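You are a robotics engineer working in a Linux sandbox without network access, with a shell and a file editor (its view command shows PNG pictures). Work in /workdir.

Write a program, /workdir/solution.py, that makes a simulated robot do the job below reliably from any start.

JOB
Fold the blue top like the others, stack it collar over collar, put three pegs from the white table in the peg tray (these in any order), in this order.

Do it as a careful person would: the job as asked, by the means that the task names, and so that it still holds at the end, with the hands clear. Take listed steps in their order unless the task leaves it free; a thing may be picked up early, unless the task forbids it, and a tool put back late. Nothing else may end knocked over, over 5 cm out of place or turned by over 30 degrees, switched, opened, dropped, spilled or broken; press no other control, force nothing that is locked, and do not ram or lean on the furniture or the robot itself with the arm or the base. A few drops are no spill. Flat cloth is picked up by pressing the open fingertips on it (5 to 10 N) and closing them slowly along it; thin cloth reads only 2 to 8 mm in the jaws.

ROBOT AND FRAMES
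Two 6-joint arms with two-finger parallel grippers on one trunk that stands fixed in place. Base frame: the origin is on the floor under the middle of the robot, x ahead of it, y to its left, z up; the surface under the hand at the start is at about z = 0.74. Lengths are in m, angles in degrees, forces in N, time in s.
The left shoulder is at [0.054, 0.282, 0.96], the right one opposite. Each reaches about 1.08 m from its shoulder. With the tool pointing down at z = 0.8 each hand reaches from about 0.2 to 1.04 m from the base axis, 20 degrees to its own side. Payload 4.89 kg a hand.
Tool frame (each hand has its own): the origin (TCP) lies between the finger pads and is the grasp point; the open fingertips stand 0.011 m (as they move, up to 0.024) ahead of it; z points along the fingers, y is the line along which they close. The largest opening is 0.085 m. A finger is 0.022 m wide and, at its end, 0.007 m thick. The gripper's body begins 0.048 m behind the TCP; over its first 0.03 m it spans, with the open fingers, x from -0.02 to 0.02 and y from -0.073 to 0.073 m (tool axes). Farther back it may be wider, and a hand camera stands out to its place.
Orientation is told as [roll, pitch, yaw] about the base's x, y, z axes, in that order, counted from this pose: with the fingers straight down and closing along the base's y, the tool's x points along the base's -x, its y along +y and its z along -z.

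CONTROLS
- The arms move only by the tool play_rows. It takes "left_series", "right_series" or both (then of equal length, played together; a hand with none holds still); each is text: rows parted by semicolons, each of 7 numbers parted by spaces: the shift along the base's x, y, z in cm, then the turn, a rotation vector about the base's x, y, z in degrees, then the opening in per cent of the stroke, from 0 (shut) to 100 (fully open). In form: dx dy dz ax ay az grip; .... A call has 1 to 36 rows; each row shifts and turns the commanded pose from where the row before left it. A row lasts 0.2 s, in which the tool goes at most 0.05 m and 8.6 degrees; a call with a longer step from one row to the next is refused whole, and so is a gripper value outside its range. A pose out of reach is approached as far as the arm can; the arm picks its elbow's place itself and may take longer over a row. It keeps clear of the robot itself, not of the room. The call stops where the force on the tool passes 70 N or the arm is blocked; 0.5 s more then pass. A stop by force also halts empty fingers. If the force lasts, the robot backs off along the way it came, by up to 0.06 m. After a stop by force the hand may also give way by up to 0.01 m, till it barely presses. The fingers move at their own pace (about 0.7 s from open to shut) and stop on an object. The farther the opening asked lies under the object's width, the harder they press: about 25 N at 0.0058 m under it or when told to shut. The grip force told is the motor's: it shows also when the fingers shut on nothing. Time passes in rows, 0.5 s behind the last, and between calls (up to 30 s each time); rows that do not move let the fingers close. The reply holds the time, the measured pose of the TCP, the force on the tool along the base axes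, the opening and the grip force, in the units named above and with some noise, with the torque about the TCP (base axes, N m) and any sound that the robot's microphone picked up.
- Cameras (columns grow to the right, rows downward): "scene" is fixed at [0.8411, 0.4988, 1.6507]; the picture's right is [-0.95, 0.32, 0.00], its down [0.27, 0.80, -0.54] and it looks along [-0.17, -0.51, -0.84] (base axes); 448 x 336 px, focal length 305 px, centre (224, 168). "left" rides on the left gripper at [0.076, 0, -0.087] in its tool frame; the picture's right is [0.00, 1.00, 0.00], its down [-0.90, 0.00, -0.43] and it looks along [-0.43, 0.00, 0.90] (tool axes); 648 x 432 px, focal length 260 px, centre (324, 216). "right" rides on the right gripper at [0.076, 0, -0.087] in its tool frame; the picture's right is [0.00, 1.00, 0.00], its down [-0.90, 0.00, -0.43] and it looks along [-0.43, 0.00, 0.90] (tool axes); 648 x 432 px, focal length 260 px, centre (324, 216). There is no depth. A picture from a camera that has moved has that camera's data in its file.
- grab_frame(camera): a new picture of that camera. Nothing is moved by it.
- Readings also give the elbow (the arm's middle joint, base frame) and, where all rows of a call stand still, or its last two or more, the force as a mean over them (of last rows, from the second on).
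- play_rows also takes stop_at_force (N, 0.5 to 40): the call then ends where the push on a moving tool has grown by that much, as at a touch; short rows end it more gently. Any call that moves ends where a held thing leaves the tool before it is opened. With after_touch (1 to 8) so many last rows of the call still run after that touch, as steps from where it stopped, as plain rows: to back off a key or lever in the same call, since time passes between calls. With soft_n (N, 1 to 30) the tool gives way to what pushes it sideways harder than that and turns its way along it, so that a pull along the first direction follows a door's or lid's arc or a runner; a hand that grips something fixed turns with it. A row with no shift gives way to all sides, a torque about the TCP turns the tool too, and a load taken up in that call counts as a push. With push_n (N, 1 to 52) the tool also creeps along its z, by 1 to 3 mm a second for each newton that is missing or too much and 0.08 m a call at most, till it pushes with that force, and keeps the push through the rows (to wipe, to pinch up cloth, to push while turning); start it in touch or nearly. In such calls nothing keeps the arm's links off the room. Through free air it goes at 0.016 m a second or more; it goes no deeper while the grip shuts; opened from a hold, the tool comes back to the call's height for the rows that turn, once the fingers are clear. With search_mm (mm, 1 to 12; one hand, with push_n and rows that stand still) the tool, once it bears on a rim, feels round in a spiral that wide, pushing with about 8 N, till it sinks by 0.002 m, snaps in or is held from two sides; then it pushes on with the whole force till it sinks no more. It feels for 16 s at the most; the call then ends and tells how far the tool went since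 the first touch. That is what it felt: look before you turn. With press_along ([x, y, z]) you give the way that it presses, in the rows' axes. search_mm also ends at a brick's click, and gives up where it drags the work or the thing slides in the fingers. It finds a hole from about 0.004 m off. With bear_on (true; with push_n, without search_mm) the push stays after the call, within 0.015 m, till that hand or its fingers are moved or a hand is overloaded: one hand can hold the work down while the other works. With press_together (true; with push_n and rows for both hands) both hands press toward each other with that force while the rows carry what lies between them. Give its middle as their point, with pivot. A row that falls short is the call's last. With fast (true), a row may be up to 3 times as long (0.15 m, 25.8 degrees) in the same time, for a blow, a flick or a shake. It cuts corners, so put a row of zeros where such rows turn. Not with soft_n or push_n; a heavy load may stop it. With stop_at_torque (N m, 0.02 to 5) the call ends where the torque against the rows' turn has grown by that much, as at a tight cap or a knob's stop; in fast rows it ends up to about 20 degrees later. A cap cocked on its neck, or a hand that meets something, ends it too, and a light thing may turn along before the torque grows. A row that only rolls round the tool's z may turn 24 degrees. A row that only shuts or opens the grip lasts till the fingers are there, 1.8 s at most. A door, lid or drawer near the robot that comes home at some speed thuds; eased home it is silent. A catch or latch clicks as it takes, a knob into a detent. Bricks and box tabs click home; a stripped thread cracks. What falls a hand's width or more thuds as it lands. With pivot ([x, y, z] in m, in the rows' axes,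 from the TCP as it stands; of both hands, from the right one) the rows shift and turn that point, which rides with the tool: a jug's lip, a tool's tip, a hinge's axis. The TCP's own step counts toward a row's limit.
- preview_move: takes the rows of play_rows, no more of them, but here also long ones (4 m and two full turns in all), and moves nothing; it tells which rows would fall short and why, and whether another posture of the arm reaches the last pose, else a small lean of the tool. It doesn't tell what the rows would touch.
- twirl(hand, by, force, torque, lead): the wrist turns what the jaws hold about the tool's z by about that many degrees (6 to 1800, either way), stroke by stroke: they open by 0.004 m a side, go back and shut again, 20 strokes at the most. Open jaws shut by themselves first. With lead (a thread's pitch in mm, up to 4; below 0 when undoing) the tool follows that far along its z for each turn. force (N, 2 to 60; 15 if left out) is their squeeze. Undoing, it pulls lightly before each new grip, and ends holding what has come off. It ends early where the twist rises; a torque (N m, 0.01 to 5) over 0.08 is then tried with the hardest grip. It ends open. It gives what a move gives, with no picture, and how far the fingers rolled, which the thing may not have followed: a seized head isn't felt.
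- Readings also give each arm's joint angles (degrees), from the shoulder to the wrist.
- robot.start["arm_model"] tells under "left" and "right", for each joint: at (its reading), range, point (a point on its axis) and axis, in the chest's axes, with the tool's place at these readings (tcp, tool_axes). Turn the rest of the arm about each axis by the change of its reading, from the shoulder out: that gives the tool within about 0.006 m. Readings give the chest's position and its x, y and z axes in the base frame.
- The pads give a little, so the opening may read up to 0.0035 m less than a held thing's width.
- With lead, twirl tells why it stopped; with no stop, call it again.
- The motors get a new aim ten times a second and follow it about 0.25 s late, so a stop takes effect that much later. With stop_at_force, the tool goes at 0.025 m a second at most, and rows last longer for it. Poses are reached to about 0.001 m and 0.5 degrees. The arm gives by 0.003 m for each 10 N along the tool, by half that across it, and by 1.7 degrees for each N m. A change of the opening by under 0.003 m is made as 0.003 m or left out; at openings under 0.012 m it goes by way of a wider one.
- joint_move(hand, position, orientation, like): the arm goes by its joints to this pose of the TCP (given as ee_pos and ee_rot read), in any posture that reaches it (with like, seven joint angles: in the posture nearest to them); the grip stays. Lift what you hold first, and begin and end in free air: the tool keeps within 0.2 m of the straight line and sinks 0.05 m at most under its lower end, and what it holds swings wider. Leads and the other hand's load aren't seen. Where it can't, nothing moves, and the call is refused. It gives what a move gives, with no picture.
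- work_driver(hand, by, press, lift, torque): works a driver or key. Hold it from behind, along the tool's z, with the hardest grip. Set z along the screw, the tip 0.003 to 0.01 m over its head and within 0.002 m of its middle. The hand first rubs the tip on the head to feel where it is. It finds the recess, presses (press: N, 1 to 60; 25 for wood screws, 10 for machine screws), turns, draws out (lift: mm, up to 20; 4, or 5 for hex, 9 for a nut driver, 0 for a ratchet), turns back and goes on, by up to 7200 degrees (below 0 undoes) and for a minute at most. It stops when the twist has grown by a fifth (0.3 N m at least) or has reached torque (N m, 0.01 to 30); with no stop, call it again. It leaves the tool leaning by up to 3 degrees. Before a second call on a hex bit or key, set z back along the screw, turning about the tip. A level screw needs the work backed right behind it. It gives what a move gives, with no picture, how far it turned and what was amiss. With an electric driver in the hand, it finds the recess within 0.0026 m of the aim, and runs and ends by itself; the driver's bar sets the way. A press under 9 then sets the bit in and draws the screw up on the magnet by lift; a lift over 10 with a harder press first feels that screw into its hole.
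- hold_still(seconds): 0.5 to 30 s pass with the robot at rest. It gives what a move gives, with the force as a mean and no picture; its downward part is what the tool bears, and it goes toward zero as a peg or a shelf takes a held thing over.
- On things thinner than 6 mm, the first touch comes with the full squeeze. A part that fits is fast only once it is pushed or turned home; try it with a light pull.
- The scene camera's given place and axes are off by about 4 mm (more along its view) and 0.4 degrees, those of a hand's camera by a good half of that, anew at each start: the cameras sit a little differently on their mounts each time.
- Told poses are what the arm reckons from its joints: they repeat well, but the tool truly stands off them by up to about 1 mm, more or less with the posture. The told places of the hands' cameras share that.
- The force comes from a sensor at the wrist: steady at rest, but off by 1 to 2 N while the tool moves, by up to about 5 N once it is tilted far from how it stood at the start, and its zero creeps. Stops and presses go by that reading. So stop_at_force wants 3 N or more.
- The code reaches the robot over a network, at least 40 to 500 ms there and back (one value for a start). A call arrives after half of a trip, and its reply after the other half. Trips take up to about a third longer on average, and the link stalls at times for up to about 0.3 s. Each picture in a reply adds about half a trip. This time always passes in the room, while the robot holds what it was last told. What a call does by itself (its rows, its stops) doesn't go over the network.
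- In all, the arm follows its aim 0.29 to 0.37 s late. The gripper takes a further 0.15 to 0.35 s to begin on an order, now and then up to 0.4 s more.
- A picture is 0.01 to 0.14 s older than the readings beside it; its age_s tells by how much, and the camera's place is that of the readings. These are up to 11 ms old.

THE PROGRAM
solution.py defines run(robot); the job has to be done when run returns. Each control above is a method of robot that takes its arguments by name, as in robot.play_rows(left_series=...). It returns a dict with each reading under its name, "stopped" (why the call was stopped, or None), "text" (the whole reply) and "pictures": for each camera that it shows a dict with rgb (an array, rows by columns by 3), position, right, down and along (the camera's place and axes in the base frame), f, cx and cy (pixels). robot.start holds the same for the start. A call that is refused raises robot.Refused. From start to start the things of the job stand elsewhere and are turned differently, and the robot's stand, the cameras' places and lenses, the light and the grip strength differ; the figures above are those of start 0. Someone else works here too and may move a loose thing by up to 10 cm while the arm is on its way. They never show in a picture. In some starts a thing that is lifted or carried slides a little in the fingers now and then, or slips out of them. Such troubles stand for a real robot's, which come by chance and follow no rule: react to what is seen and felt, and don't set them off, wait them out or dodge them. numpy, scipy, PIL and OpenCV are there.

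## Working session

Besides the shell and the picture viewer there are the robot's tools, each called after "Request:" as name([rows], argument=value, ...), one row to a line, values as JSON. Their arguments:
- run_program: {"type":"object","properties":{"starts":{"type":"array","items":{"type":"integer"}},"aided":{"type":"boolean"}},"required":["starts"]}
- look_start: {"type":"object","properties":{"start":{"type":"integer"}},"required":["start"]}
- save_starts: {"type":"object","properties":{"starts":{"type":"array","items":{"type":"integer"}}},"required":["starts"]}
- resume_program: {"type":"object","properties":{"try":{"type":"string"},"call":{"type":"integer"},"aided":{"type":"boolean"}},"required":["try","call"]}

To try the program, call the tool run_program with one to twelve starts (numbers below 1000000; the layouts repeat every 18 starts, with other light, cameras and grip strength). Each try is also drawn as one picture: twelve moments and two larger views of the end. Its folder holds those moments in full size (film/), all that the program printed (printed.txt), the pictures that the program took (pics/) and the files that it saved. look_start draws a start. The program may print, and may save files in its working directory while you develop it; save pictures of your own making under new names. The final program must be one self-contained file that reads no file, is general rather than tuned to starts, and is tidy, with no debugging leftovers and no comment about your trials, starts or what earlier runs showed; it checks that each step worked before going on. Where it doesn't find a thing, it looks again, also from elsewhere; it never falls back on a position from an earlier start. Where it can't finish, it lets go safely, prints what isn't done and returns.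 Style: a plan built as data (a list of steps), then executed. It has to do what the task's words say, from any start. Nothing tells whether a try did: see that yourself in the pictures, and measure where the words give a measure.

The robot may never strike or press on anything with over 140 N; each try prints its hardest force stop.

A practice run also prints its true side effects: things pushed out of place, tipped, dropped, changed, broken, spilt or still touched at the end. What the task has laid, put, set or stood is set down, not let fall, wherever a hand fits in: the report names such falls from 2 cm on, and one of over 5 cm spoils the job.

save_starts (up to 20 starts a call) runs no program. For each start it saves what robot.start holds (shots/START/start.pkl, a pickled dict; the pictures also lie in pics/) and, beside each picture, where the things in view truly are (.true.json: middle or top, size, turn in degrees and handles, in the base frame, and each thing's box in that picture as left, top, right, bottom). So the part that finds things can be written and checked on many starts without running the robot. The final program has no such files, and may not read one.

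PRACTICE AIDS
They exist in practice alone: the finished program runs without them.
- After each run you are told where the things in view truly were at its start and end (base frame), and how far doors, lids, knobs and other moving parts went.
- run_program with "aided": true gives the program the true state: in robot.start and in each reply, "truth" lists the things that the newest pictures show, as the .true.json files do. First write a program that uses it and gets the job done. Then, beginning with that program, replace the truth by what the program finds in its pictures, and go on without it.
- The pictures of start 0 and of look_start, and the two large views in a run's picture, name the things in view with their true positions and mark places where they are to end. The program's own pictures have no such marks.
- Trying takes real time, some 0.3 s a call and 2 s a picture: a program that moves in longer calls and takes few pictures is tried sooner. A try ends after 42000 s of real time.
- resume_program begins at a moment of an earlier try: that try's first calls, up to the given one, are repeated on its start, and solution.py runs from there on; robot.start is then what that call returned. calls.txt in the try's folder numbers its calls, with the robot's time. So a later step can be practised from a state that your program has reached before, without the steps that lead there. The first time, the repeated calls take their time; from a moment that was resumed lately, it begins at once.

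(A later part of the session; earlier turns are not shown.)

```bash
cd /workdir/src; sed -n 420,802p d_job.py
```

```text
        if not way:
            self.in_basket = False
            hand, way = self.off_the_table()
        held, view = way[-1].xy, To([x, y - 0.08], 1.05, 90, (0, 0), STROKE)
        self.carry({hand: way, **({'right': [To()] * (len(way) - 1) + [view]} if hand == 'left' else {})}, [hand])
        self.in_basket = self.stacked = False
        if hand == 'right':
            self.go({'right': [To(z=0.78), To(jaws=0.04, rows=3), To(z=0.9), view]})
        top = self.cloth([arms.picture('right')])
        rim = top.rim[top.rim[:, 1] < held[1] - 0.05]
        if len(rim) == 0:
            raise Failed('the top did not trail out')
        end = rim[np.linalg.norm(rim - held, axis=1).argmax()]
        end = top.extreme(end - held, end)
        inward = unit(top.inward(end) + unit(held - end))
        self.pinch({'right': Spot(end, inward, angle(inward) - 90)})

    def take_opposite_corner(self):
        """The right hand lets the top hang from its corner; the left hand takes the sleeve that hangs lowest."""
        arms, (x, y) = self.arms, self.lane()
        high = pulled_in('right', np.array([x, y + 0.15]), 1.34, -Y)
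        for twist in (-35, -75):
            self.carry({'right': [To(z=arms.z('right') + 0.04), To(high - Y * 0.12, 0.98),
                                  To(high, 1.31, twist, direction(heading('right', high)) * 50), To(rows=2),
                                  To(high - Y * 0.01, 1.25), To(high - Y * 0.35, 0.976, lean=(0, 0))],
                        'left': [To(jaws=0.06, rows=3), To([x - 0.05, min(y + 0.42, self.end - 0.15)], 1.02, -90), To(jaws=STROKE),
                                 To(), To(), To(high)]}, ['right'])
            top = self.cloth([arms.picture('left')])
            end = top.extreme(Y)
            tip = top.extreme([-1, 0.5], end, 0.17)
            flank = top.rim[(top.rim[:, 1] < tip[1]) & (top.rim[:, 1] > tip[1] - 0.17) & (top.rim[:, 0] < end[0] + 0.05)]
            hull = cv2.convexHull(top.rim.astype('f4'))
            armpit = max((cv2.pointPolygonTest(hull, tuple(map(float, p)), True) for p in flank), default=0)
            if armpit > 0.014:
                break
        inward = top.inward(tip)
        self.pinch({'left': Spot(tip, inward, angle(inward) + 90)})

    def take_sleeves(self):
        """Lays the top down by its diagonal, which shows the other sleeve, and takes that with the right hand."""
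        arms = self.arms
        line = Frame((max(self.edge + 0.015, 0.35), self.line.origin[1]), 0)
        level = {h: 0 for h in HANDS}
        self.carry(together(abreast(line, 0.34, 1.116, 0.44), abreast(line, 0.41, 1.076, 0.46, level),
                            abreast(line, 0.07, 0.806, 0.456, lean=(0, 0)), abreast(line, 0, 0.756, 0.456)))
        self.go({'right': release('right', arms.xy('right'), 0.756, -X) + [To(upright_at('right', line.at(0.23, -0.09), 1.13), 1.13, 90, jaws=STROKE)]})
        top = self.cloth([arms.picture('right')])
        frame, share = top.fit(half(1, FLANK), range(180, 270, 8))
        tip = top.extreme(frame.v, frame.at(*CUFF_TOP), 0.06)
        apart = np.linalg.norm(tip - arms.xy('left'))
        if share < 0.5 or not 0.35 < apart < 0.56:
            self.corner = top.extreme(X)
            raise Failed('the second sleeve does not show')
        self.pinch({'right': Spot(tip, -frame.v, angle(-frame.v) - 90)})

    def lay_by_sleeves(self):
        """Lets the top hang from its sleeves and lays it down, the hem away from the robot."""
        arms, line = self.arms, self.line
        apart = min(np.linalg.norm(arms.xy('left') - arms.xy('right')) - 0.004, 0.475)
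        level = {h: 0 for h in HANDS}
        self.carry(together({h: To(z=0.8) for h in HANDS}, abreast(line, 0.25, 1.1, apart - 0.01, level, (15, 0)),
                            abreast(line, 0.42, 1.17, apart, lean=(25, 0)), abreast(line, 0.42, 1.14, apart),
                            abreast(line, 0.09, 0.84, apart, lean=(0, 0)), abreast(line, 0, 0.757, apart)))
        self.top = self.cloth(self.overlook(line, 0.17, first={h: release(h, arms.xy(h), 0.757, -X) for h in HANDS}))
        self.frame = line
        if len(self.top.marks) > 100:
            self.corner = self.top.extreme(-Y)
            raise Failed('the top lies face up')

    def lay_by_hem(self):
        """Lets the top hang from the corners of its hem and lays it out flat, face down, on the folding place."""
        arms, top, was, place = self.arms, self.top, self.frame, self.place
        yaws = {h: place.turn - 45 * SIDE[h] for h in HANDS}
        far = top.rim[top.rim @ was.u > (top.rim @ was.u).max() - 0.13]
        spots = {}
        for h in HANDS:
            out = was.u + 0.75 * SIDE[h] * was.v
            corner = top.extreme(out, far[np.argmax(far @ out)], 0.02)
            spots[h] = Spot(corner, top.inward(corner), yaws[h])
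        if np.linalg.norm(spots['left'].edge - spots['right'].edge) < 0.2:
            raise Failed('the hem is bunched')
        self.pinch(spots)
        self.carry({h: [To(arms.xy(h) - 0.04 * was.u, 0.86)] for h in HANDS})
        apart = self.stretch(0.296)
        stages = [abreast(place, a, z, apart, yaws, (0, 0))
                  for a, z in ((0.2, 1.04), (0.01, 1.25), (-0.005, 1.22), (0.04, 1.16), (0.409, 0.83), (0.458, 0.757))]
        for stage in stages[1:4]:
            stage['right'].lean = -15 * place.u     # keeps that wrist off the left upper arm
        self.carry(together(*stages))
        combs = {h: release(h, arms.xy(h), 0.757, unit(place.u + SIDE[h] * place.v)) for h in HANDS}
        self.top = self.cloth(self.overlook(place, 0.22, first=combs))
        on_table = WHOLE if place.origin[0] > self.edge - 0.015 else BELOW_SHOULDERS
        self.frame, share = self.top.fit(on_table, place.turn + np.arange(-18, 19, 6))
        if share < 0.65 or self.top.area < 0.15:
            return 'the top does not lie flat'
        return None

    # -- folding

    def outline(self):
        """The top's outline along and across its frame."""
        self.top = self.top or self.cloth(self.overlook(self.frame, 0.24))
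        return self.frame.local(self.top.rim).T

    def side_at(self, hand, at):
        """How far the top's side stands out from its middle."""
        a, b = self.outline()
        return np.max(SIDE[hand] * b[np.abs(a - at) < 0.01], initial=0.0)

    def fold_in(self, hand, held, line):
        """Waypoints that carry the held edge over the fold line of its side, and waypoints that let it go."""
        frame, side, thickness = self.frame, SIDE[hand], self.arms.width(hand)
        a, b = frame.local(held)
        if abs(b) > line + 0.03:
            line += np.clip(5 * (thickness - 0.0037), 0, 0.016)     # a thick wad takes more of the body along
        flap = max(abs(b) - line, 0.02)
        start, way = self.arms.xy(hand), -side * frame.v
        z = TABLE + 0.022 + 0.03 * flap
        end = pulled_in(hand, frame.at(a, side * (line - flap + 0.008)), z, -frame.u)
        arc = [To(start + (end - start) * along, z + flap * height, lean=(0, 0), step=0.035)
               for along, height in ((0.15, 0.35), (0.5, 0.62), (0.85, 0.35), (1, 0))]
        return arc, release(hand, end, z, way, 0.016 if abs(b) > line else 0.026)

    def wide_places(self, at, reach):
        """For each side that is not yet folded in within reach of at: the point of the outline to take it by."""
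        a, b = self.outline()
        near, places = np.abs(a - at) < reach, {}
        for h in HANDS:
            out = near & (b * SIDE[h] > 0.128)
            if out.sum() > 8:
                places[h] = self.top.rim[out][np.argmax((b * SIDE[h] - 1.2 * np.abs(a - at))[out])]
        return places

    def fold_sides(self, spots, line):
        """Pinches the sides of the top at once and folds them in, one after the other."""
        frame = self.frame
        for h in set(HANDS) - set(spots):
            self.go({h: [self.aside(h, frame.at(0.24, 0)[1])]})
        held, comb = self.pinch(spots, 0.038), {}
        if 'right' in held:
            arc, comb['right'] = self.fold_in('right', held['right'], line)
            self.carry({'right': arc, **({'left': [To(lean=-frame.v * 12), To(lean=-frame.v * 26)]} if 'left' in held else {})})
        if 'left' in held:
            if comb:
                self.go({'right': comb.pop('right') + [To(frame.at(frame.local(held['right'])[0], -0.42), 0.95, lean=(0, 0))]})
            arc, comb['left'] = self.fold_in('left', held['left'], line)
            self.carry({'left': arc})
        self.top = self.cloth(self.overlook(frame, 0.24, first=comb))

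    def side_spot(self, hand, a):
        while a > 0.36 and not reaches(hand, self.frame.at(a, SIDE[hand] * 0.06), TABLE + 0.022):
            a -= 0.005
        return Spot(self.frame.at(a, SIDE[hand] * self.side_at(hand, a)), -SIDE[hand] * self.frame.v, self.frame.turn)

    def fold_hems(self):
        spots = {h: self.side_spot(h, self.frame.local(point)[0]) for h, point in self.wide_places(HEM[0] - 0.04, 0.04).items()}
        if spots:
            self.fold_sides(spots, K['hem'])
        return 'a corner of the hem still sticks out' if self.wide_places(HEM[0] - 0.02, 0.03) else None

    def fold_sleeves(self):
        frame = self.frame
        spots = {h: Spot(cuff, unit(self.top.inward(cuff) - SIDE[h] * frame.v), frame.turn) for h, cuff in self.wide_places(0.16, 0.16).items()}
        if spots:
            self.fold_sides(spots, K['sleeve'])
        return 'a sleeve still sticks out' if self.wide_places(0.16, 0.16) else None

    def tuck_sides(self):
        """Rolls the sides farther in where they bulge between the sleeves and the hem."""
        places = np.arange(0.2, 0.31, 0.02)
        for _ in range(2):
            sides = np.array([[self.side_at(h, a) for a in places] for h in HANDS])
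            if sides.sum(0).max() < K['tuck']:
                return
            hand = HANDS[sides.mean(1).argmax()]
            self.fold_sides({hand: self.side_spot(hand, 0.26)}, K['sleeve'])

    def take_end(self, frame, rim, end, grips, opening):
        """Pinches the far (1) or near (-1) end of an outline, each hand at its place across. Returns the held points in the frame."""
        spots = {}
        for h, b in grips.items():
            a = end * np.max(end * rim[np.abs(rim[:, 1] - b) < 0.012, 0], initial=-0.15)
            spots[h] = Spot(frame.at(a, b), -end * frame.u, frame.turn - 90 * SIDE[h], -SIDE[h] * frame.v * 12)
        overhangs = min(spot.edge[0] for spot in spots.values()) < self.edge + 0.02
        held = self.pinch(spots, opening, TABLE + 0.0015 * overhangs)
        return {h: frame.local(point) + [0, 0.004 * SIDE[h]] for h, point in held.items()}

    def with_end(self, hand, frame, a, b, z, turn=0):
        """Waypoint for a hand that holds an end of the top."""
        return To(pulled_in(hand, frame.at(a, b), z, -frame.u), z, self.arms.yaw(hand) + turn, -SIDE[hand] * frame.v * 12, step=0.04)

    def fold_in_half(self):
        """Rolls the shoulders over onto the hem, low down so that the sleeves stay in; a top that lies far out is drawn nearer first."""
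        arms, frame, z = self.arms, self.frame, TABLE + 0.038
        a, b = self.outline()
        end = (np.abs(b) < 0.07) & (a > 0.42)
        if not end.any() or a.min() > 0.085:
            raise Failed('the top no longer lies stretched out')
        hem = np.median(a[end])
        middle = (self.side_at('left', hem - 0.04) - self.side_at('right', hem - 0.04)) / 2
        grips = {h: SIDE[h] * np.clip(self.side_at(h, 0.08) - 0.018, 0.052, 0.08) for h in HANDS}
        held = self.take_end(frame, np.c_[a, b], -1, grips, 0.048)
        back = 0
        while max(distance(h, frame.at(hem - back, SIDE[h] * 0.08)) for h in HANDS) > 0.98 and frame.at(-back, 0)[0] > 0.36:
            back += 0.005
        ways = {}
        for h, (a, b) in held.items():
            start, end = a - back - 0.006 * (back > 0), hem - back - a + K['flush']
            ways[h] = [self.with_end(h, frame, *place) for place in ((start, b, TABLE + 0.024), (start + 0.045, b, TABLE + 0.07),
                                                                     (end - 0.035, b + middle, TABLE + 0.07), (end, b + middle, z))]
        self.carry(ways)
        self.bundle = Frame(frame.at(hem - back - 0.115, middle), frame.turn)
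        self.go({h: release(h, arms.xy(h), z, frame.u, 0.024) for h in HANDS})

    def inspect(self, place, ground):
        """Looks at the folded top from above. Returns what is wrong with it, or None."""
        def see(pictures):
            top = self.cloth(pictures, ground + 0.017)
            return top.whole() and Bundle(pictures[0], top, ground + 0.022, place.u)

        self.bundle = self.look_for(min(HANDS, key=lambda h: distance(h, place.origin)), place.origin, ground + 0.3, see)
        self.top = self.bundle.shape
        return self.bundle.fault()

    def check_fold(self):
        return self.inspect(self.bundle, TABLE)

    # -- stacking

    def see_pile(self):
        self.pile = self.look_for('right', self.pile.origin, 1.08, lambda seen: find_pile(seen, footprint(self.table, TABLE_SIZE)))

    def stack(self):
        if self.top is None and self.check_fold():
            raise Failed('the top has come unfolded')
        self.see_pile()
        if K['two'] and (K['two'] > 1 or reaches('left', self.pile.at(0.03, 0.08), PILE_TOP + 0.06)):
            self.carry_onto_pile()
        else:
            self.pull_onto_pile()

    def carry_onto_pile(self):
        """Lets the folded top hang from its collar end in both hands and lays it on the pile, the fold first."""
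        arms, bundle, pile, z = self.arms, self.bundle, self.pile, PILE_TOP + 0.026
        self.go({h: [To(upright_at(h, bundle.at(0.08, 0.15 * SIDE[h]), 0.95), 0.95, bundle.turn - 90 * SIDE[h])] for h in HANDS})
        grips = {h: np.clip(bundle.collar[1], -0.008, 0.008) + 0.07 * SIDE[h] for h in HANDS}
        held = self.take_end(bundle, bundle.rim, 1, grips, np.clip(bundle.size[0] / 2 - bundle.collar[0] + 0.046, 0.06, 0.078))
        hang = np.mean([a for a, _ in held.values()]) + bundle.size[0] / 2
        lift = [(-0.015, TABLE + 0.06), (-0.5 * hang, TABLE + 0.85 * hang), (-0.8 * hang, PILE_TOP + hang + 0.03)]
        self.carry({h: [self.with_end(h, bundle, a + shift, b, height) for shift, height in lift] for h, (a, b) in held.items()})
        foot = K['foot'] - hang
        lay = [(foot, PILE_TOP + hang + 0.03), (foot, PILE_TOP + hang + 0.005)]
        lay += [(foot * (1 - along), z + (PILE_TOP + hang - z) * (1 - along ** K['bow'])) for along in np.arange(0.125, 1.01, 0.125)]
        ways = {h: [self.with_end(h, pile, a + shift + 0.006, b + 0.002, height, pile.turn - bundle.turn) for shift, height in lay]
                for h, (a, b) in held.items()}
        shared = sum(reaches('left', pile.at(*held['left'] + [shift + 0.006, 0]), height) for shift, height in lay)
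        self.carry({h: ways[h][:shared] for h in HANDS})
        self.stacked = True
        self.go({'left': release('left', arms.xy('left'), arms.z('left'), pile.u, 0.035),
                 'right': ways['right'][shared:][-1:] + release('right', ways['right'][-1].xy, z, pile.u, 0.035)})

    def pull_onto_pile(self):
        """Draws the folded top onto the pile by its side, with the right hand alone."""
        arms, bundle, pile, z = self.arms, self.bundle, self.pile, PILE_TOP + 0.022
        edge = bundle.at(0, np.min(bundle.rim[np.abs(bundle.rim[:, 0]) < 0.015, 1], initial=0.0))
        self.make_way('right', edge, pile.at(0, -0.15))
        line, _ = flat_grip('right', edge + bundle.v * 0.042, TABLE + 0.005, bundle.v, np.zeros(2))
        held = self.pinch({'right': Spot(edge - bundle.u * 0.025 * (line @ bundle.u), bundle.v, bundle.turn)}, 0.05)['right']
        a, b = bundle.local(held) + [0, -0.012]
        yaw = arms.yaw('right') + pile.turn - bundle.turn
        self.carry({'right': [To(held - bundle.v * 0.02, K['low']), To(pile.at(a, 0.13), K['low'], yaw, (0, 0)), To(pile.at(a, 0.03), K['drag_z']),
                              To(pile.at(a, b + 0.02), PILE_TOP + 0.055, step=0.03), To(pile.at(a, b), z, rows=2)]})
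        self.stacked = True
        self.go({'right': release('right', arms.xy('right'), z, -pile.v, 0.035)})

    def stack_edges(self):
        """The top's edge at two places of each side of the pile: (how far it stops short, the point, the way out)."""
        pile, edges = self.pile, []
        rim = pile.local(self.top.rim)
        level, _ = colour_map([self.bundle.picture], yellow, PILE_TOP - 0.006)
        bare = cv2.erode(((level > 0.5) & (self.top.depth < 0) & footprint(pile, PILE_SIZE + 0.08)).astype('u1'), np.ones((2, 2)))
        bare = pile.local(GRID[bare > 0])
        for axis, way in enumerate((pile.u, pile.v)):
            for sign in (-1, 1):
                for across in (-0.07, 0.07):
                    near, below = (points[np.abs(points[:, 1 - axis] - across) < 0.012] for points in (rim, bare))
                    if len(near) == 0:
                        raise Failed('the top lies beside the pile')
                    point = near[np.argmax(sign * near[:, axis])]
                    edge = np.max(sign * below[:, axis], initial=FOLDED_SIZE[axis] / 2)
                    edges.append((edge - sign * point[axis], pile.at(*point), sign * way))
        return edges

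    def tug(self, edge, way, length):
        """Draws an edge of the stacked top outward."""
        hand = min(HANDS, key=lambda h: distance(h, edge) + 0.05 * SIDE[h])
        self.make_way(hand, edge)
        self.pinch({hand: Spot(edge, -way, heading(hand, edge))}, 0.044, PILE_TOP + 0.002)
        end, z = pulled_in(hand, self.arms.xy(hand) + way * length, PILE_TOP + 0.022, -way), PILE_TOP + 0.022
        self.carry({hand: [To((end + self.arms.xy(hand)) / 2, PILE_TOP + 0.04), To(end, z, rows=2)]})
        self.go({hand: release(hand, end, z, way, 0.035)})

    def square_up(self):
        """Checks the stack, and tugs at the top where it stops short of the pile's edge."""
        for tugs in range(3):
            fault = self.inspect(self.pile, PILE_TOP)
            edges = self.stack_edges()
            short, edge, way = max(edges, key=lambda e: e[0])
            if tugs == 2 or not 0.021 < short < 0.045 or min(distance(h, edge) for h in HANDS) > 1.03:
                break
            self.tug(edge, way, short)
        off = max(abs(e[0]) for e in edges)
        return fault or ('the top lies %.3f m off the edges of the pile' % off if off > 0.023 else None)


# ---------------------------------------------------------------- the plan

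@dataclass(frozen=True)
class Step:
    name: str
    action: object
    tries: int = 1
    back_to: object = None      # the action to begin again with when the tries are used up
    tidying: bool = False       # done even when an earlier step has been given up


PLAN = [
    Step('find the things on the table', Job.survey, tries=3),
    Step('put pegs that are in the way aside', Job.park_pegs, tries=6),
    Step('slide the basket out of the way', Job.make_room, tries=3),
    Step('take the top by a corner', Job.take_corner, tries=3, back_to=Job.take_corner),
    Step('take the opposite corner', Job.take_opposite_corner, back_to=Job.take_corner),
    Step('take both sleeves', Job.take_sleeves, back_to=Job.take_corner),
    Step('lay the top face down', Job.lay_by_sleeves, back_to=Job.take_corner),
    Step('lay the top out flat', Job.lay_by_hem, back_to=Job.take_corner),
    Step('fold the sides in', Job.fold_hems, tries=3, back_to=Job.take_corner),
    Step('fold the sleeves in', Job.fold_sleeves, tries=3, back_to=Job.take_corner),
    Step('tuck in the bulges', Job.tuck_sides, tries=2, back_to=Job.take_corner),
    Step('fold the top in half', Job.fold_in_half, tries=2, back_to=Job.take_corner),
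    Step('check that it is folded like the others', Job.check_fold, back_to=Job.take_corner),
    Step('stack it on the pile', Job.stack, tries=2, back_to=Job.take_corner),
    Step('square it up with the pile', Job.square_up, back_to=Job.take_corner),
    Step('put the basket back', Job.put_back, tries=3, tidying=True),
    Step('put the pegs in the tray', Job.fill_tray, tries=6, tidying=True),
    Step('take the hands away', Job.withdraw, tries=2, tidying=True),
]

# Until when (s) the top is begun anew: to better a poor result, and after a failure.
TIME_TO_IMPROVE, TIME_TO_RECOVER = 620, 880


def attempt(job, step):
    """Carries out a step, again if need be. Returns what is wrong at the end, if anything, and whether that bars going on."""
    for _ in range(step.tries):
        try:
            complaint, failed = step.action(job), False
        except Failed as failure:
            complaint, failed = str(failure), True
            job.recover()
        if not complaint:
            break
    return complaint, failed


def run(robot):
    job = Job(robot)
    actions = [step.action for step in PLAN]
    open_points, index, given_up = {}, 0, False
    while index < len(PLAN):
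        step = PLAN[index]
        index += 1
        if given_up and not (step.tidying and job.line):
            open_points[step.name] = 'not begun'
            continue
        complaint, failed = attempt(job, step)
        open_points[step.name] = complaint
        if complaint and step.back_to and job.arms.reading['t'] < (TIME_TO_RECOVER if failed else TIME_TO_IMPROVE):
            index = actions.index(step.back_to)
        else:
            given_up = given_up or failed
    for name, complaint in open_points.items():
        if complaint:
            print('Not done: %s (%s)' % (name, complaint))
```

```bash
cd /workdir; cat build.sh; ls dev; cat dev/harness.py dev/fake.py dev/r4.py dev/m2.py
```

```text
cd /workdir; cat src/a_arms.py src/b_vision.py src/c_layout.py src/d_job.py "$@" > solution.py
base.py
core.py
e1.py
e2.py
e3.py
e4.py
e5.py
e6.py
fake.py
harness.py
m2.py
mock.py
picsof.py
prof.py
r1.py
r2.py
r3.py
r4.py
sheet.py
st.py
stages.py
sumlog.sh
surv.py
tops.py
tr.py
truth.py
viz.py


# ================================================================ development harness
import time, traceback
PILES = [(.88,-.52),(.72,-.38),(.55,.03),(.57,-.22),(.65,.03),(.95,-.20),(.49,.03),(.52,-.09),(.62,-.14),(.57,-.10),(.59,.05),(.89,-.30),(.72,-.06),(.69,.01),(.97,-.25),(.63,.03),(.74,-.25),(.95,-.20)]
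BASKETS = [(.90,.33),(.55,.42),(.52,.72),(.48,.48),(.59,.79),(.74,.41),(.55,.64),(.50,.69),(.56,.58),(.71,.57),(.55,.68),(.81,.39),(.62,.74),(.67,.69),(.98,.38),(.52,.88),(.61,.43),(.83,.54)]
DEV = {'log': None, 'step': '', 't0': 0, 'n': 0, 'calls': 0}
def say(*a): print(*a, file=DEV['log'], flush=True)
def r3(v): return np.round(np.asarray(v, float), 3).tolist()
def fr(f): return None if f is None else (r3(f.origin), round(float(f.turn), 1))
_move, _picture, _cloth = Arms.move, Arms.picture, Worker.cloth
def move(self, ways, **kw):
    st = _move(self, ways, **kw); r = self.reading
    say('   mv t=%.1f wall=%.0f' % (r['t'], time.time() - DEV['t0']), *['| %s %s F%s w%.4f' % (h[0], r3(self.aim[h][:3]) + np.round(self.aim[h][3:6]).tolist(), r[h+'_force'], self.width(h)) for h in ways], ('STOP ' + st[:260]) if st else '')
    return st
def picture(self, camera):
    p = _picture(self, camera); DEV['n'] += 1
    say('   pic', DEV['n'], camera, DEV['step'])
    if DEV.get('keep', True):
        import pickle
        with open('mypics.pkl', 'ab') as f: pickle.dump(dict({k: v for k, v in p.items() if k != 'rgb'}, step=DEV['step'], jpg=cv2.imencode('.jpg', p['rgb'], [cv2.IMWRITE_JPEG_QUALITY, 93])[1].tobytes()), f)
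    return p
def cloth(self, pictures, z=TABLE + 0.005):
    top = _cloth(self, pictures, z)
    t = [t for t in self.arms.reading.get('truth') or [] if t['name'] == 'blue pyjama top']
    say('   see', DEV['step'], 'n', len(pictures), 'z %.3f area %.3f marks %d whole %s' % (z, top.area, len(top.marks), top.whole()), t and {k: t[0].get(k) for k in ('centre', 'corners', 'own_corners', 'neck', 'lies_open', 'top_z')},
        [(t['centre'], t['yaw']) for t in self.arms.reading.get('truth') or [] if t['name'] == 'folded pyjama top'])
    return top
Arms.move, Arms.picture, Worker.cloth = move, picture, cloth
def layout_of(job):
    return int(np.argmin([np.linalg.norm(job.pile.origin - p) + 0.3 * np.linalg.norm(job.basket.origin - b) for p, b in zip(PILES, BASKETS)]))
def begin(robot):
    DEV.update(log=open('log.txt', 'w'), t0=time.time(), n=0)
    return Job(robot)
def attempt(job, name, action, tries=1):
    """Returns False if it failed for good."""
    for i in range(tries):
        DEV['step'] = name; say('STEP', name)
        try:
            c = action(job)
            say('DONE', name, c or '', fr(job.frame), None if job.size is None else r3(job.size)); return True
        except Failed as f:
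            say('FAILED', name, f)
            job.let_go(job.line.at(0.2, 0) if job.line else np.array([0.6, 0.0]))
        except Exception:
            say('Trace', traceback.format_exc()); return False
    return False
Job.dev_note = lambda self, *a: say('   note', *[r3(x) if isinstance(x, (float, np.ndarray)) else x for x in a])
Job.dev_hang = lambda self: None

# ---- dry run: the cloth stays in the basket, its pictures are made up
DEV['keep'] = False
Job.dev_note = lambda self, *a: (say('   note', *a), DEV.update(back=a[-1]) if a[0] == 'strip' else None)
def fake_shape(poly):
    global colour_map
    keep = colour_map
    colour_map = lambda *a: (cells_of(poly).astype(float), np.ones(GRID.shape[:2], bool))
    try: return Shape([], blue, TABLE)
    finally: colour_map = keep
def fake_cloth(self, pictures, z=TABLE + 0.005):
    s, (x, y), A = DEV['step'], self.lane(), self.arms; W = WHOLE.copy()
    if s == 'take_corner' and z > TABLE + 0.03: return _cloth(self, pictures, z)
    if s == 'take_corner': P = np.array([[0, -0.06], [0.07, 0.05], [0.06, 0.2], [-0.1, 0.2], [-0.06, 0.03]]) + [x, y]
    elif s == 'take_opposite_corner':
        h = A.xy('right'); P = np.array([[0.01, 0.38], [0.08, 0.3], [0.08, 0.03], [-0.02, 0.03], [-0.02, 0.23], [-0.08, 0.31]]) + h
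    elif s == 'take_sleeves': P = Frame(A.xy('left') + [0.27, -0.088], 219).at(*W[W[:, 1] > -0.1].T)
    elif s == 'lay_by_sleeves': P = Frame(self.line.at(-0.05, 0), 0).at(*(W * [0.85, 0.92]).T)
    elif s == 'lay_by_hem': P = self.place.at(*W.T)
    elif s == 'fold_hems':
        W[:, 1] = np.clip(W[:, 1], -np.interp(W[:, 0], [0.2, 0.22, 0.48], [0.3, 0.17, 0.1]), np.interp(W[:, 0], [0.2, 0.22, 0.48], [0.3, 0.17, 0.1])); P = self.frame.at(*W.T)
    elif s == 'fold_sleeves': W[:, 1] = np.clip(W[:, 1], -0.105, 0.105); P = self.frame.at(*W.T)
    elif s == 'fold_in_half' and self.edge > 0.63 and not DEV.get('drawn') and not DEV.update(drawn=1): W[:, 1] = np.clip(W[:, 1], -0.105, 0.105); W[:, 0] = np.maximum(W[:, 0], 0.1); P = self.frame.at(*W.T)
    elif s == 'fold_in_half': P = self.frame.at(*(rectangle((0.237, 0.21)) + [0.36 - DEV['back'], 0]).T)
    elif s == 'square_up':
        DEV['k'] = DEV.get('k', 0) + 1; P = self.pile.at(*(rectangle((0.237, 0.21)) + [(0.02, 0), (-0.02, 0), (0, -0.02), (0, 0)][min(DEV['k'] - 1, 3)]).T)
    elif s == 'pull_onto_pile': P = self.pile.at(*(rectangle((0.237, 0.21)) + [0, 0.02]).T)
    elif s == 'half_H': P = self.frame.at(*(rectangle((0.237, 0.21)) + [0.12, 0]).T)
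    elif s == 'turn_over' and not self.stacked: P = Frame((A.xy('right')[0], A.xy('right')[1]), 0).at(*rectangle((0.237, 0.21)).T)
    else: P = self.pile.at(*rectangle((0.237, 0.21)).T)
    return fake_shape(P)
_holds = Worker.holds
def fake_holds(self, hand):
    return self.arms.aim[hand][6] < 0.012 if DEV['step'] in CLOTH_STEPS else _holds(self, hand)
def fake_move(self, ways, **kw):
    if DEV['step'] == 'take_corner' and 'left' in ways:
        for to in ways['left']:
            if to.z is not None and TABLE + 0.02 < to.z < TABLE + 0.032: to.z += 0.1
    return move(self, ways, **kw)
Worker.cloth, Worker.holds, Arms.move = fake_cloth, fake_holds, fake_move
CLOTH_STEPS = 'take_corner take_opposite_corner take_sleeves lay_by_sleeves lay_by_hem fold_hems fold_sleeves fold_in_half pull_onto_pile square_up tug carry_onto_pile'.split()
def run(robot):
    job = begin(robot)
    if not attempt(job, 'survey', Job.survey, 2): return
    say('LAYOUT', layout_of(job), 'edge', r3([job.edge, job.end]), 'pile', fr(job.pile), 'tray', fr(job.tray), 'place', fr(job.place), 'line', fr(job.line), 'spot', job.tray_spot)
    attempt(job, 'park_pegs', Job.park_pegs, 4); attempt(job, 'make_room', Job.make_room, 2)
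    for name in CLOTH_STEPS[:7]: attempt(job, name, getattr(Job, name))
    top, frame = job.top, job.frame
    attempt(job, 'fold_in_half', Job.fold_in_half); attempt(job, 'pull_onto_pile', Job.pull_onto_pile); attempt(job, 'square_up', Job.square_up)
    job.stacked = False
    for name in ('put_back', 'fill_tray', 'withdraw'): attempt(job, name, getattr(Job, name), 3)

NAMES = 'two short open foot bow low drag_z'.split()
VARIANTS = {
    1: (1, .045, .065, .01, 1.3, 0, 0),
    5: (1, .04, .06, .01, 1.3, 0, 0),
    11: (1, .048, .07, .0, 1.3, 0, 0),
    17: (1, .045, .065, .02, 1.5, 0, 0),
    6: (1, .048, .065, .01, 1.3, 0, 0),
    10: (1, .04, .055, .0, 1.15, 0, 0),
    12: (1, .055, .075, .02, 1.5, 0, 0),
    16: (1, .045, .06, .01, 1.5, 0, 0),
    0: (0, .045, 0, 0, 0, .85, .90),
    14: (0, .045, 0, 0, 0, .83, .88),
    7: (0, .048, 0, 0, 0, .82, .86),
    15: (0, .048, 0, 0, 0, .86, .92)}
def edges(job): say('   note edges', r3([e[0] for e in job.stack_edges()]))
def rule_tug(job):
    edges(job)
    short, edge, way = max(job.stack_edges(), key=lambda e: e[0])
    if short < 0.014: raise Failed('no tug needed')
    job.tug(edge, way, short + 0.006); c = job.see_stack(); edges(job); return c
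def twice(name):
    def step(job):
        c = getattr(Job, name)(job)
        if c: say('AGAIN', c); c = getattr(Job, name)(job)
        return c
    return step
def run(robot):
    job = begin(robot)
    if not attempt(job, 'survey', Job.survey, 2): return
    k = layout_of(job); K.update(zip(NAMES, VARIANTS.get(k, VARIANTS[1])))
    say('LAYOUT', k, list(K.values()), 'edge', r3([job.edge, job.end]), 'pile', fr(job.pile), 'tray', fr(job.tray), 'place', fr(job.place), 'line', fr(job.line), 'spot', job.tray_spot)
    attempt(job, 'park_pegs', Job.park_pegs, 4); attempt(job, 'make_room', Job.make_room, 2)
    late = lambda s: time.time() - DEV['t0'] > s
    go = lambda name: not late(8500) and attempt(job, name, twice(name) if name in ('fold_hems', 'fold_sleeves') else getattr(Job, name))
    for i in range(4):
        if all(go(n) for n in 'take_corner take_opposite_corner take_sleeves lay_by_sleeves lay_by_hem'.split()): break
        if late(3500) or i == 3: return
    for n in ['fold_hems', 'fold_sleeves', 'fold_in_half', 'carry_onto_pile' if K['two'] else 'pull_onto_pile']:
        if not go(n): return
    for f in (rule_tug, rule_tug):
        if late(7200) or not attempt(job, 'tug', f): break
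"""Offline driver: table things drawn from the truth, pegs and boxes follow the hands."""
import sys, os, importlib; sys.path.insert(0,'/workdir/dev'); sys.path.insert(0,'/workdir')
from mock import *; from truth import truth; import solution as S
TAB=[(.60,.69),(.35,.74),(.2,1.09),(.25,.94),(.3,1.14),(.55,.84),(.2,1.09),(.2,1.09),(.3,.99),(.35,1.04),(.25,1.09),(.6,.79),(.35,1.04),(.35,1.14),(.65,.84),(.3,1.19),(.4,.9),(.55,.84)]
class M2(Mock):
    def __init__(s,i):
        super().__init__(i,None); T=truth(i); F=lambda t,d=0:S.Frame(t['centre'][:2],t['yaw']+d)
        s.e,s.end=TAB[i]; s.pegs=[F(t,90) for t in T['peg']]; s.pegs=[p for k,p in enumerate(s.pegs) if all(np.linalg.norm(p.origin-q.origin)>0.01 for q in s.pegs[:k])]
        s.tray=F(T['peg tray'][0] if 'peg tray' in T else T['pot'][0] if 0 else dict(centre={6:(.37,-.28),7:(.35,-.34),8:(.4,-.42),11:(.74,-.53)}[i],yaw=20)); s.basket=F(T['wash basket'][0]) if 'wash basket' in T else S.Frame(S.BASKETS[i],8); s.pile=F(T['folded pyjama top'][0],90) if 'folded pyjama top' in T else S.Frame(S.PILES[i],0); s.held={}; s.start.pop('truth'); s.s.pop('truth',None)
    def play_rows(s,**kw):
        hs=[h for h in base.SIDE if h+'_series' in kw]; P={h:s.P[h] for h in hs}
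        for h in hs:
            p,R=P[h]
            for r in np.array([[float(x) for x in r.split()] for r in kw[h+'_series'].split(';')]):
                q=p+r[:3]/100; R=Rot.from_rotvec(r[3:6],degrees=True).as_matrix()@R; tip=q+0.024*R[:,2]; w=r[6]*0.00085; yaw=S.angle(R[:,1]); p=q
                if h in s.held:
                    f,loc,d,ww=s.held[h]; f.__init__(S.Frame(tip[:2],yaw).at(*loc),yaw+d)
                    if w>ww: del s.held[h]
                elif w<0.012 and tip[2]<0.79:
                    for f,size,ww in [(g,(0,0),0.019) for g in s.pegs]+[(s.tray,S.TRAY_SIZE,0.004),(s.basket,S.BASKET_SIZE,0.005)]:
                        if w<ww and abs(f.outside(tip[:2],size))<0.015 and (ww>0.01 or tip[2]>0.755): s.held[h]=(f,S.Frame(tip[:2],yaw).local(f.origin),f.turn-yaw,ww); break
                if h=='left' and (tip[1]>s.end+0.11-0.07): print('   WALL',tip.round(3))
        r=super().play_rows(**kw)
        for h in hs:
            if h in s.held: s.s[h+'_grip_width']=s.held[h][3]
            elif s.s[h+'_grip_width']<=0.003 and 'fake_shape' in dir(S): s.s[h+'_grip_width']=0.0
        return dict(s.s)
    def grab_frame(s,camera):
        pic=dict(s.start['pictures'][camera]); p,R=s.P[camera]; pic.update(position=p+R@[0.076,0,-0.087],right=R[:,1],down=R@[-0.903,0,-0.43],along=R@[-0.43,0,0.903])
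        im=np.full((432,648,3),120,'u1'); box=lambda f,size:f.at(*S.rectangle(size).T)
        L=[(box(S.Frame([s.e+.36,s.end-.75],0),S.TABLE_SIZE),.74,(200,200,200)),(box(s.basket,S.BASKET_SIZE),.795,(235,235,235)),(box(s.basket,S.BASKET_SIZE-.014),.795,(180,180,180)),(box(s.basket,(.2,.16)),.78,(70,140,200)),
           (box(s.pile,S.PILE_SIZE-.016),.775,(200,180,50)),(box(S.Frame(s.pile.at(.07,0),s.pile.turn),(.006,.08)),.781,(140,126,35)),(box(s.tray,S.TRAY_SIZE),.778,(50,130,65))]+[(box(g,(.076,.02)),.751,(210,120,50)) for g in s.pegs]
        for poly,z,col in L:
            u,v,d=base.project(pic,np.c_[poly,np.full(len(poly),z)])
            if d.min()>0.02: cv2.fillPoly(im,[np.int32(np.c_[u,v]*8-4)],col,cv2.LINE_AA,3)
            elif z==.74:
                X=S.GRID[::3,::3][S.cells_of(poly)[::3,::3]]; u,v,d=base.project(pic,np.c_[X,np.full(len(X),z)]); k=(d>0.05)&(abs(u)<3000)&(abs(v)<3000); cv2.fillPoly(im,[cv2.convexHull(np.int32(np.c_[u,v][k]*8-4))],col,cv2.LINE_AA,3)
        pic['rgb']=im; return dict(s.s,pictures={camera:pic})
os.makedirs('/tmp/mk',exist_ok=True)
for i in map(int,sys.argv[1:]):
    os.makedirs(f'/tmp/mk/{i}',exist_ok=True); os.chdir(f'/tmp/mk/{i}')
    m=M2(i); import builtins; keep=builtins.print
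    import mock; mock.print=lambda *a: keep('   ',S.DEV['step'],*a); print=mock.print
    S.run(m); txt=open('log.txt').read().splitlines(); keep(i,'t',round(m.s['t']),'pics',S.DEV['n'])
    for l in txt:
        if l.startswith(('FAILED','LAYOUT')) or (l.startswith('DONE') and not l.split(None,2)[2].startswith(('None','(['))): keep('  ',l)
    if 'Trace' in '\n'.join(txt): t='\n'.join(txt); keep(t[t.index('Trace'):][:1500])
```

```bash
cd /workdir; ls /tmp/src_r4; grep -n "fold_sides(\|K = \|0\.09\|0\.10" /tmp/src_r4/d_job.py | head -20; cat dev/mock.py dev/sumlog.sh dev/tr.py dev/st.py dev/prof.py; cat /tmp/col.py
```

```text
a_arms.py
b_vision.py
c_layout.py
d_job.py
198:K = dict(line=0.096, roll=0.07, short=0.048, open=0.065, foot=0.01, bow=1.3, low=0.85, drag_z=0.9)
430:        self.go({'right': release('right', arms.xy('right'), 0.756, -X) + [To(upright_at('right', line.at(0.23, -0.09), 1.13), 1.13, 90, jaws=STROKE)]})
447:                            abreast(line, 0.09, 0.84, apart, lean=(0, 0)), abreast(line, 0, 0.757, apart)))
505:    def fold_sides(self, spots):
530:            self.fold_sides(spots)
537:            self.fold_sides(spots)
"""Offline stand-in: checks row limits, reach and arm-to-arm clearance, draws a fake top for the cameras."""
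import sys, pickle, json, math, numpy as np, cv2
from scipy.spatial.transform import Rotation as Rot
sys.path.insert(0, '/workdir/dev')
import base
def caps(h, p, R):
    k = base.ik(h, p, R)
    if 'q' not in k: return k, []
    s = base.SIDE[h]; a = math.radians(-s*k['q'][0]); fw = np.array([math.cos(a), math.sin(a), 0]); lat = np.array([-math.sin(a), math.cos(a), 0])*s
    S = np.array([0.06, 0.42*s, 0.96]); q2 = math.radians(k['q'][1]); E = S + 0.425*(fw*math.sin(q2) + np.array([0, 0, math.cos(q2)])); F = k['W1'] + lat*0.127
    z = R[:, 2]; cam = p + R @ [0.076, 0, -0.087]
    return k, [('finger', p + z*0.015, p - z*0.04, 0.015), ('hand', p - z*0.08, k['W'] - z*0.03, 0.045), ('knuckle', p - z*0.055 + R[:, 1]*0.045, p - z*0.055 - R[:, 1]*0.045, 0.02), ('cam', cam, cam, 0.027), ('w2', k['W'], k['W1'], 0.045), ('w1', k['W1'], F, 0.045),
               ('fore', F, E, 0.045), ('upper', S - lat*0.137, E - lat*0.137, 0.06)]
def segd(a, b):
    t = np.linspace(0, 1, 9)[:, None]; P = a[1] + (a[2]-a[1])*t; Q = b[1] + (b[2]-b[1])*t
    return np.linalg.norm(P[:, None]-Q[None], axis=2).min() - a[3] - b[3]
class Mock:
    class Refused(Exception): pass
    def __init__(s, i, draw):
        s.start = pickle.load(open(f'/workdir/shots/{i}/start.pkl', 'rb')); s.draw = draw
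        th = {}
        for c in ('left', 'right', 'scene'):
            for t in json.load(open(f'/workdir/shots/{i}/pics/000_{c}.true.json'))['things']: th[(t['name'], str(t.get('centre')))] = t
        s.start['truth'] = list(th.values()); s.s = {k: v for k, v in s.start.items() if k != 'pictures'}; s.s['stopped'] = None; s.n = 0
        s.P = {h: (np.array(s.s[h+'_ee_pos']), Rot.from_euler('xyz', s.s[h+'_ee_rot'], degrees=True).as_matrix() @ base.R0) for h in base.SIDE}
    def play_rows(s, **kw):
        s.n += 1; rows = {h: np.array([[float(x) for x in r.split()] for r in kw[h+'_series'].split(';')]) for h in base.SIDE if h+'_series' in kw}
        N = {len(r) for r in rows.values()}; assert len(N) == 1; N = N.pop(); assert N <= 36; bad = {}
        for i in range(N):
            for h in rows:
                r = rows[h][i]; assert np.linalg.norm(r[:3]) <= 5 and np.linalg.norm(r[3:6]) <= 8.6 and 0 <= r[6] <= 100, r
                s.P[h] = (s.P[h][0] + r[:3]/100, Rot.from_rotvec(r[3:6], degrees=True).as_matrix() @ s.P[h][1])
            C = {}
            for h in base.SIDE:
                k, C[h] = caps(h, *s.P[h])
                if 'q' not in k or k['q'][2] > 158 or abs(k['q'][5]) > 170 or not 12 < k['q'][4] < 168 or k['q'][1] < -90 or not -60 < k['q'][3] < 268: bad['ik'+h] = (i, s.P[h][0].round(3), k.get('q'), round(k['D'], 3))
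                for c in C[h][1:]:
                    if min(c[1][2], c[2][2]) - c[3] < 0.75 and c[1][0] > 0.3: bad['low'+h+c[0]] = (i, round(min(c[1][2], c[2][2]) - c[3], 3))
            if C['left'] and C['right']:
                d = min((segd(a, b), a[0], b[0]) for a in C['left'] for b in C['right'])
                if d[0] < min(0.035, bad.get('near', (1,))[0]): bad['near'] = (round(d[0], 3), d[1], d[2], i, s.P['left'][0].round(2), s.P['right'][0].round(2))
        if bad: print('   BAD call', s.n, bad)
        for h in rows:
            s.s[h+'_ee_pos'] = s.P[h][0].round(4).tolist(); s.s[h+'_ee_rot'] = Rot.from_matrix(s.P[h][1] @ base.R0).as_euler('xyz', degrees=True).round(1).tolist()
            s.s[h+'_grip_width'] = max(0.003, rows[h][-1, 6]*0.00085)
        s.s['t'] += N*0.2 + 0.6
        return dict(s.s)
    def grab_frame(s, camera):
        pic = dict(s.start['pictures'][camera])
        if camera != 'scene':
            p, R = s.P[camera]; pic.update(position=p + R @ [0.076, 0, -0.087], right=R[:, 1], down=R @ [-0.903, 0, -0.43], along=R @ [-0.43, 0, 0.903])
            im = np.full((432, 648, 3), 200, 'u1')
            for poly, z, col in s.draw(s, camera):
                u, v, d = base.project(pic, np.c_[poly, np.full(len(poly), z)]); cv2.fillPoly(im, [np.int32(np.c_[u, v]*8 - 4)], col, cv2.LINE_AA, 3)
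            pic['rgb'] = im
        return dict(s.s, pictures={camera: pic})
for d in $(ls -d runs/$1_start* | sort -V); do echo "== $d $(grep -o 'wall=[0-9]*' $d/log.txt | tail -1) $(grep LAYOUT $d/log.txt | cut -c1-${3:-170})"; awk '/^STEP/{s=$2} /STOP/{print "  ",s,$0} /^FAILED/{print} /Trace/{print}' $d/log.txt | sed 's/F\[[^]]*\]//g; s/wall=[0-9]*//; s/\.0,/,/g; s/  */ /g' | grep -v '^FAILED.*\(Stopped\|stopped\|row\)' | cut -c1-${2:-330}; done
"""true corners (hem L, hem R, cuff R, cuff L, neck) per stage, in mm, in the frame fitted after lay_by_hem"""
import sys,re,ast,glob,numpy as np
sys.path.insert(0,'/workdir')
def loc(p,o,t):
    c,s=np.cos(np.radians(t)),np.sin(np.radians(t)); d=np.array(p[:2])-o; return '(%4d %4d %2d)'%(1000*(d[0]*c+d[1]*s),1000*(-d[0]*s+d[1]*c),1000*(p[2]-0.74))
steps=sys.argv[2].split(',')
for d in sorted(glob.glob(f'runs/{sys.argv[1]}_start*'),key=lambda d:int(d.split('start')[1])%18):
    txt=open(d+'/log.txt').read(); m=re.findall(r'DONE lay_by_hem.*\(\[([-0-9.]+), ([-0-9.]+)\], ([-0-9.]+)\)',txt)
    if not m: continue
    o,t=np.array(m[-1][:2],float),float(m[-1][2]); P=re.search(r'pile \(\[([-0-9.]+), ([-0-9.]+)\], ([-0-9.]+)\)',txt).groups()
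    print('==',d[5:],re.search(r'LAYOUT (\d+ \S.*?\]|\d+)',txt).group(1)[:110])
    for l in txt.splitlines():
        if l.startswith('   see ') and l.split()[1] in steps and '{' in l:
            T=ast.literal_eval(l[l.index('{'):l.index('}')+1]); st=l.split()[1]
            f=(np.array(P[:2],float),float(P[2])) if st in('carry_onto_pile','pull_onto_pile','tug','square_up') else (o,t)
            print('  %-13s'%st[:13],l.split()[7],*[loc(p,*f) for p in T['own_corners']+[T['neck']]],'top %d'%(1000*(T['top_z']-.74)))
"""st.py run starts steps cols res [size] [n]: top views of what the program saw -> /tmp/a.png"""
import sys,re,pickle,glob; sys.path.insert(0,'/workdir/dev'); sys.path.insert(0,'/workdir')
from tops import *
import solution as S
def mypics(run):
    out=[]
    with open(f'runs/{run}/mypics.pkl','rb') as f:
        while True:
            try: out.append(pickle.load(f))
            except EOFError: return out
def full(p): return dict(p,rgb=cv2.imdecode(np.frombuffer(p['jpg'],'u1'),1))
def sees(run):
    """[(step, z, [pictures], line)]"""
    P=mypics(run); out=[]; n=0
    for l in open(f'runs/{run}/log.txt'):
        if l.startswith('   pic '): n+=1
        if l.startswith('   see '):
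            w=l.split(); k=int(w[3]); out.append((w[1],float(w[5]),P[n-k:n],l.strip()))
    return out
def view(Ps,z,size=(0.62,0.66),res=0.0024,tag='',centre=None,marks=()):
    Ps=[full(p) for p in Ps]
    if centre is None:
        s=S.Shape(Ps,S.blue,z); centre=(s.points.min(0)+s.points.max(0))/2 if s.area else np.array([.6,0])
    box=(centre[0]-size[0]/2,centre[0]-size[0]/2+size[0]-1e-6,centre[1]-size[1]/2,centre[1]-size[1]/2+size[1]-1e-6)
    T=[ortho(p,*box,res,z).astype('f4') for p in Ps]
    T=[t*200/np.percentile(p['rgb'].reshape(-1,3),75,axis=0) for t,p in zip(T,Ps)]
    if len(T)==2: w=T[0].shape[1]//2; im=np.hstack([T[0][:,:w],T[1][:,w:]])
    else: im=T[0]
    im=np.ascontiguousarray(np.clip(im,0,255).astype('u1'))
    px=lambda x,y:(int((box[3]-y)/res), int((box[1]-x)/res))
    for x in np.arange(np.ceil(box[0]*10)/10, box[1], 0.1):
        for y in np.arange(np.ceil(box[2]*10)/10, box[3], 0.1):
            cv2.circle(im, px(x,y), 1, (255, 0, 0), -1)
    for i,m in enumerate(marks): cv2.circle(im, px(*m[:2]), 3, [(255,255,0),(255,255,0),(255,0,255),(255,0,255),(0,255,0)][i], 1)
    cv2.putText(im,tag,(3,12),0,0.42,(255,0,0),1); return im
def truth_marks(l):
    import ast
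    if '{' not in l: return ()
    T=ast.literal_eval(l[l.index('{'):l.index('}')+1]); return T['own_corners']+[T['neck']]
if __name__=='__main__':
    run,starts,steps,cols,res=sys.argv[1],sys.argv[2].split(','),sys.argv[3].split(','),int(sys.argv[4]),float(sys.argv[5]); size=tuple(map(float,sys.argv[6].split(','))) if len(sys.argv)>6 else (0.62,0.66); ts=[]
    if starts==['all']: starts=sorted((d.split('start')[1] for d in glob.glob(f'runs/{run}_start*')),key=lambda s:int(s)%18)
    for s in starts:
        L=[x for x in sees(f'{run}_start{s}') if any(x[0].startswith(t) for t in steps) and not (x[0]=='take_corner' and x[1]>0.77)]
        n=int(sys.argv[7]) if len(sys.argv)>7 else 99; L=L[:n] if n>0 else L[n:]
        row=[view(p,z,size,res,f'{s}/L{int(s)%18} {t}',marks=truth_marks(l)) for t,z,p,l in L]
        if len(steps)>1 and row:
            while len(row)%cols: row.append(np.zeros_like(row[0]))
        ts+=row
    h,w=ts[0].shape[:2]; grid([cv2.resize(t,(w,h)) for t in ts],cols,'/tmp/a.png')
"""prof.py run step: half widths (mm, left/right) along the frame fitted after lay_by_hem"""
import sys; sys.path.insert(0,'/workdir/dev'); sys.path.insert(0,'/workdir')
from st import *
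A=(0.05,0.1,0.15,0.2,0.25,0.3,0.35,0.4,0.46); print(' '*34,*['%7.2f'%a for a in A])
for d in sorted(glob.glob(f'runs/{sys.argv[1]}_start*'),key=lambda d:int(d.split('start')[1])%18):
    txt=open(d+'/log.txt').read(); m=re.findall(r'DONE lay_by_hem.*\(\[([-0-9.]+), ([-0-9.]+)\], ([-0-9.]+)\)',txt)
    if not m or not glob.glob(d+'/mypics.pkl'): continue
    F=S.Frame(np.array(m[-1][:2],float),float(m[-1][2])); L=txt.splitlines()
    for st,z,P,l in sees(d[5:]):
        if st not in sys.argv[2].split(','): continue
        i=L.index('   '+l); j=max(k for k in range(i) if L[k].startswith(('STEP','   see')))
        mv=[x for x in L[j:i] if x.startswith('   mv') and re.search(r'w0.00',x)]
        held={h:(F.local([float(x),float(y)])*1000).round().astype(int).tolist() for h,x,y in re.findall(r'\| (.) \[([-0-9.]+), ([-0-9.]+)',mv[0])} if mv else ''
        s=S.Shape([full(p) for p in P],S.blue,0.755); a,b=F.local(s.rim).T
        print('%-14s L%-2d %-14s'%(d[5:],int(d.split('start')[1])%18,st),*['%3d/%3d'%(1000*b[abs(a-x)<0.008].max(initial=0),-1000*b[abs(a-x)<0.008].min(initial=0)) for x in A],held,re.findall(r'w(0.\d+)',mv[0]) if mv else '')
import sys,ast; sys.path.insert(0,'/workdir/dev'); sys.path.insert(0,'/workdir')
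from st import *
def find_collar(picture, z, frame):
    rgb, seen = S.top_view(picture, z)
    grey = cv2.GaussianBlur(np.log(rgb[..., 2] + 0.05), (0, 0), 0.7)
    arc = np.array([S.direction(frame.turn + t) for t in range(120, 241, 6)])
    necks = frame.at(*np.mgrid[0.04:0.15:0.003, -0.08:0.081:0.003].reshape(2, -1))
    best=None
    for r in (0.058,0.064):
        inner, on, outer = (S.sample(grey, necks[:, None] + arc * (r + d)) for d in (-0.007, 0, 0.007))
        score = np.tanh(((inner + outer) / 2 - on) / 0.05).mean(1)
        if best is None or score.max()>best[0]: best=(score.max(), necks[score.argmax()], r, np.percentile(score,99))
    return best
ts=[]
for d in sorted(glob.glob('runs/01[67]_start*')):
    if not glob.glob(d+'/mypics.pkl'): continue
    txt=open(d+'/log.txt').read(); P=re.search(r'pile \(\[([-0-9.]+), ([-0-9.]+)\], ([-0-9.]+)\)',txt).groups(); pile=S.Frame(np.array(P[:2],float),float(P[2]))
    L=[x for x in sees(d[5:]) if x[0] in('pull_onto_pile','carry_onto_pile','tug')]
    if not L: continue
    y=[p for p in mypics(d[5:]) if p['step']==L[0][0]][0]; ys=S.Shape([full(y)],S.yellow,0.775); yf,ysz=ys.box(pile.u); yr=cv2.minAreaRect(ys.rim.astype('f4'))[1]
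    for st,z,Ps,l in L[:1]+L[1:][-1:]:
        p=full(Ps[0]); top=S.Shape([p],S.blue,0.798); f,size=top.box(pile.u); T=ast.literal_eval(l[l.index('{'):l.index('}')+1])
        sc,c,r,p99=find_collar(p,0.803,f); loc=f.local(top.rim); stick=np.maximum(loc.max(0)-size/2,-loc.min(0)-size/2)
        rgb,_=S.top_view(p,0.803); g=cv2.GaussianBlur(np.log(rgb[...,2]+0.05),(0,0),1.5); gm=np.hypot(*np.gradient(g)); m=(top.depth>0.012)&(cv2.dilate((S.blue(*cv2.split(rgb))<0.5).astype('u1'),np.ones((9,9)))==0)
        mk=f.local(top.marks).mean(0) if len(top.marks) else np.zeros(2); C=f.local(np.array(T['corners'])[:,:2]); ext=np.ptp(C,axis=0)
        print('%-13s L%-2d %-5s'%(d[5:],int(d.split('start')[1])%18,st[:5]),'yel',ysz.round(3),'box',size.round(3),'true',ext.round(3),'fill %.2f'%(top.area/size.prod()),'stick',stick.round(3),'collar %.2f'%sc,f.local(c).round(3),r,'neck',f.local(T['neck'][:2]).round(3),'marks',len(top.marks),mk.round(3),'rough %.1f'%(1000*gm[m].mean()),'top %d'%(1000*(T['top_z']-.781)))
        ts.append(view(Ps,0.8,(0.3,0.3),0.0012,f'{d[5:]} {st[:4]} {sc:.2f}',centre=f.origin,marks=[c]))
h,w=ts[0].shape[:2]; grid([cv2.resize(t,(w,h)) for t in ts],6,'/tmp/a.png')
```

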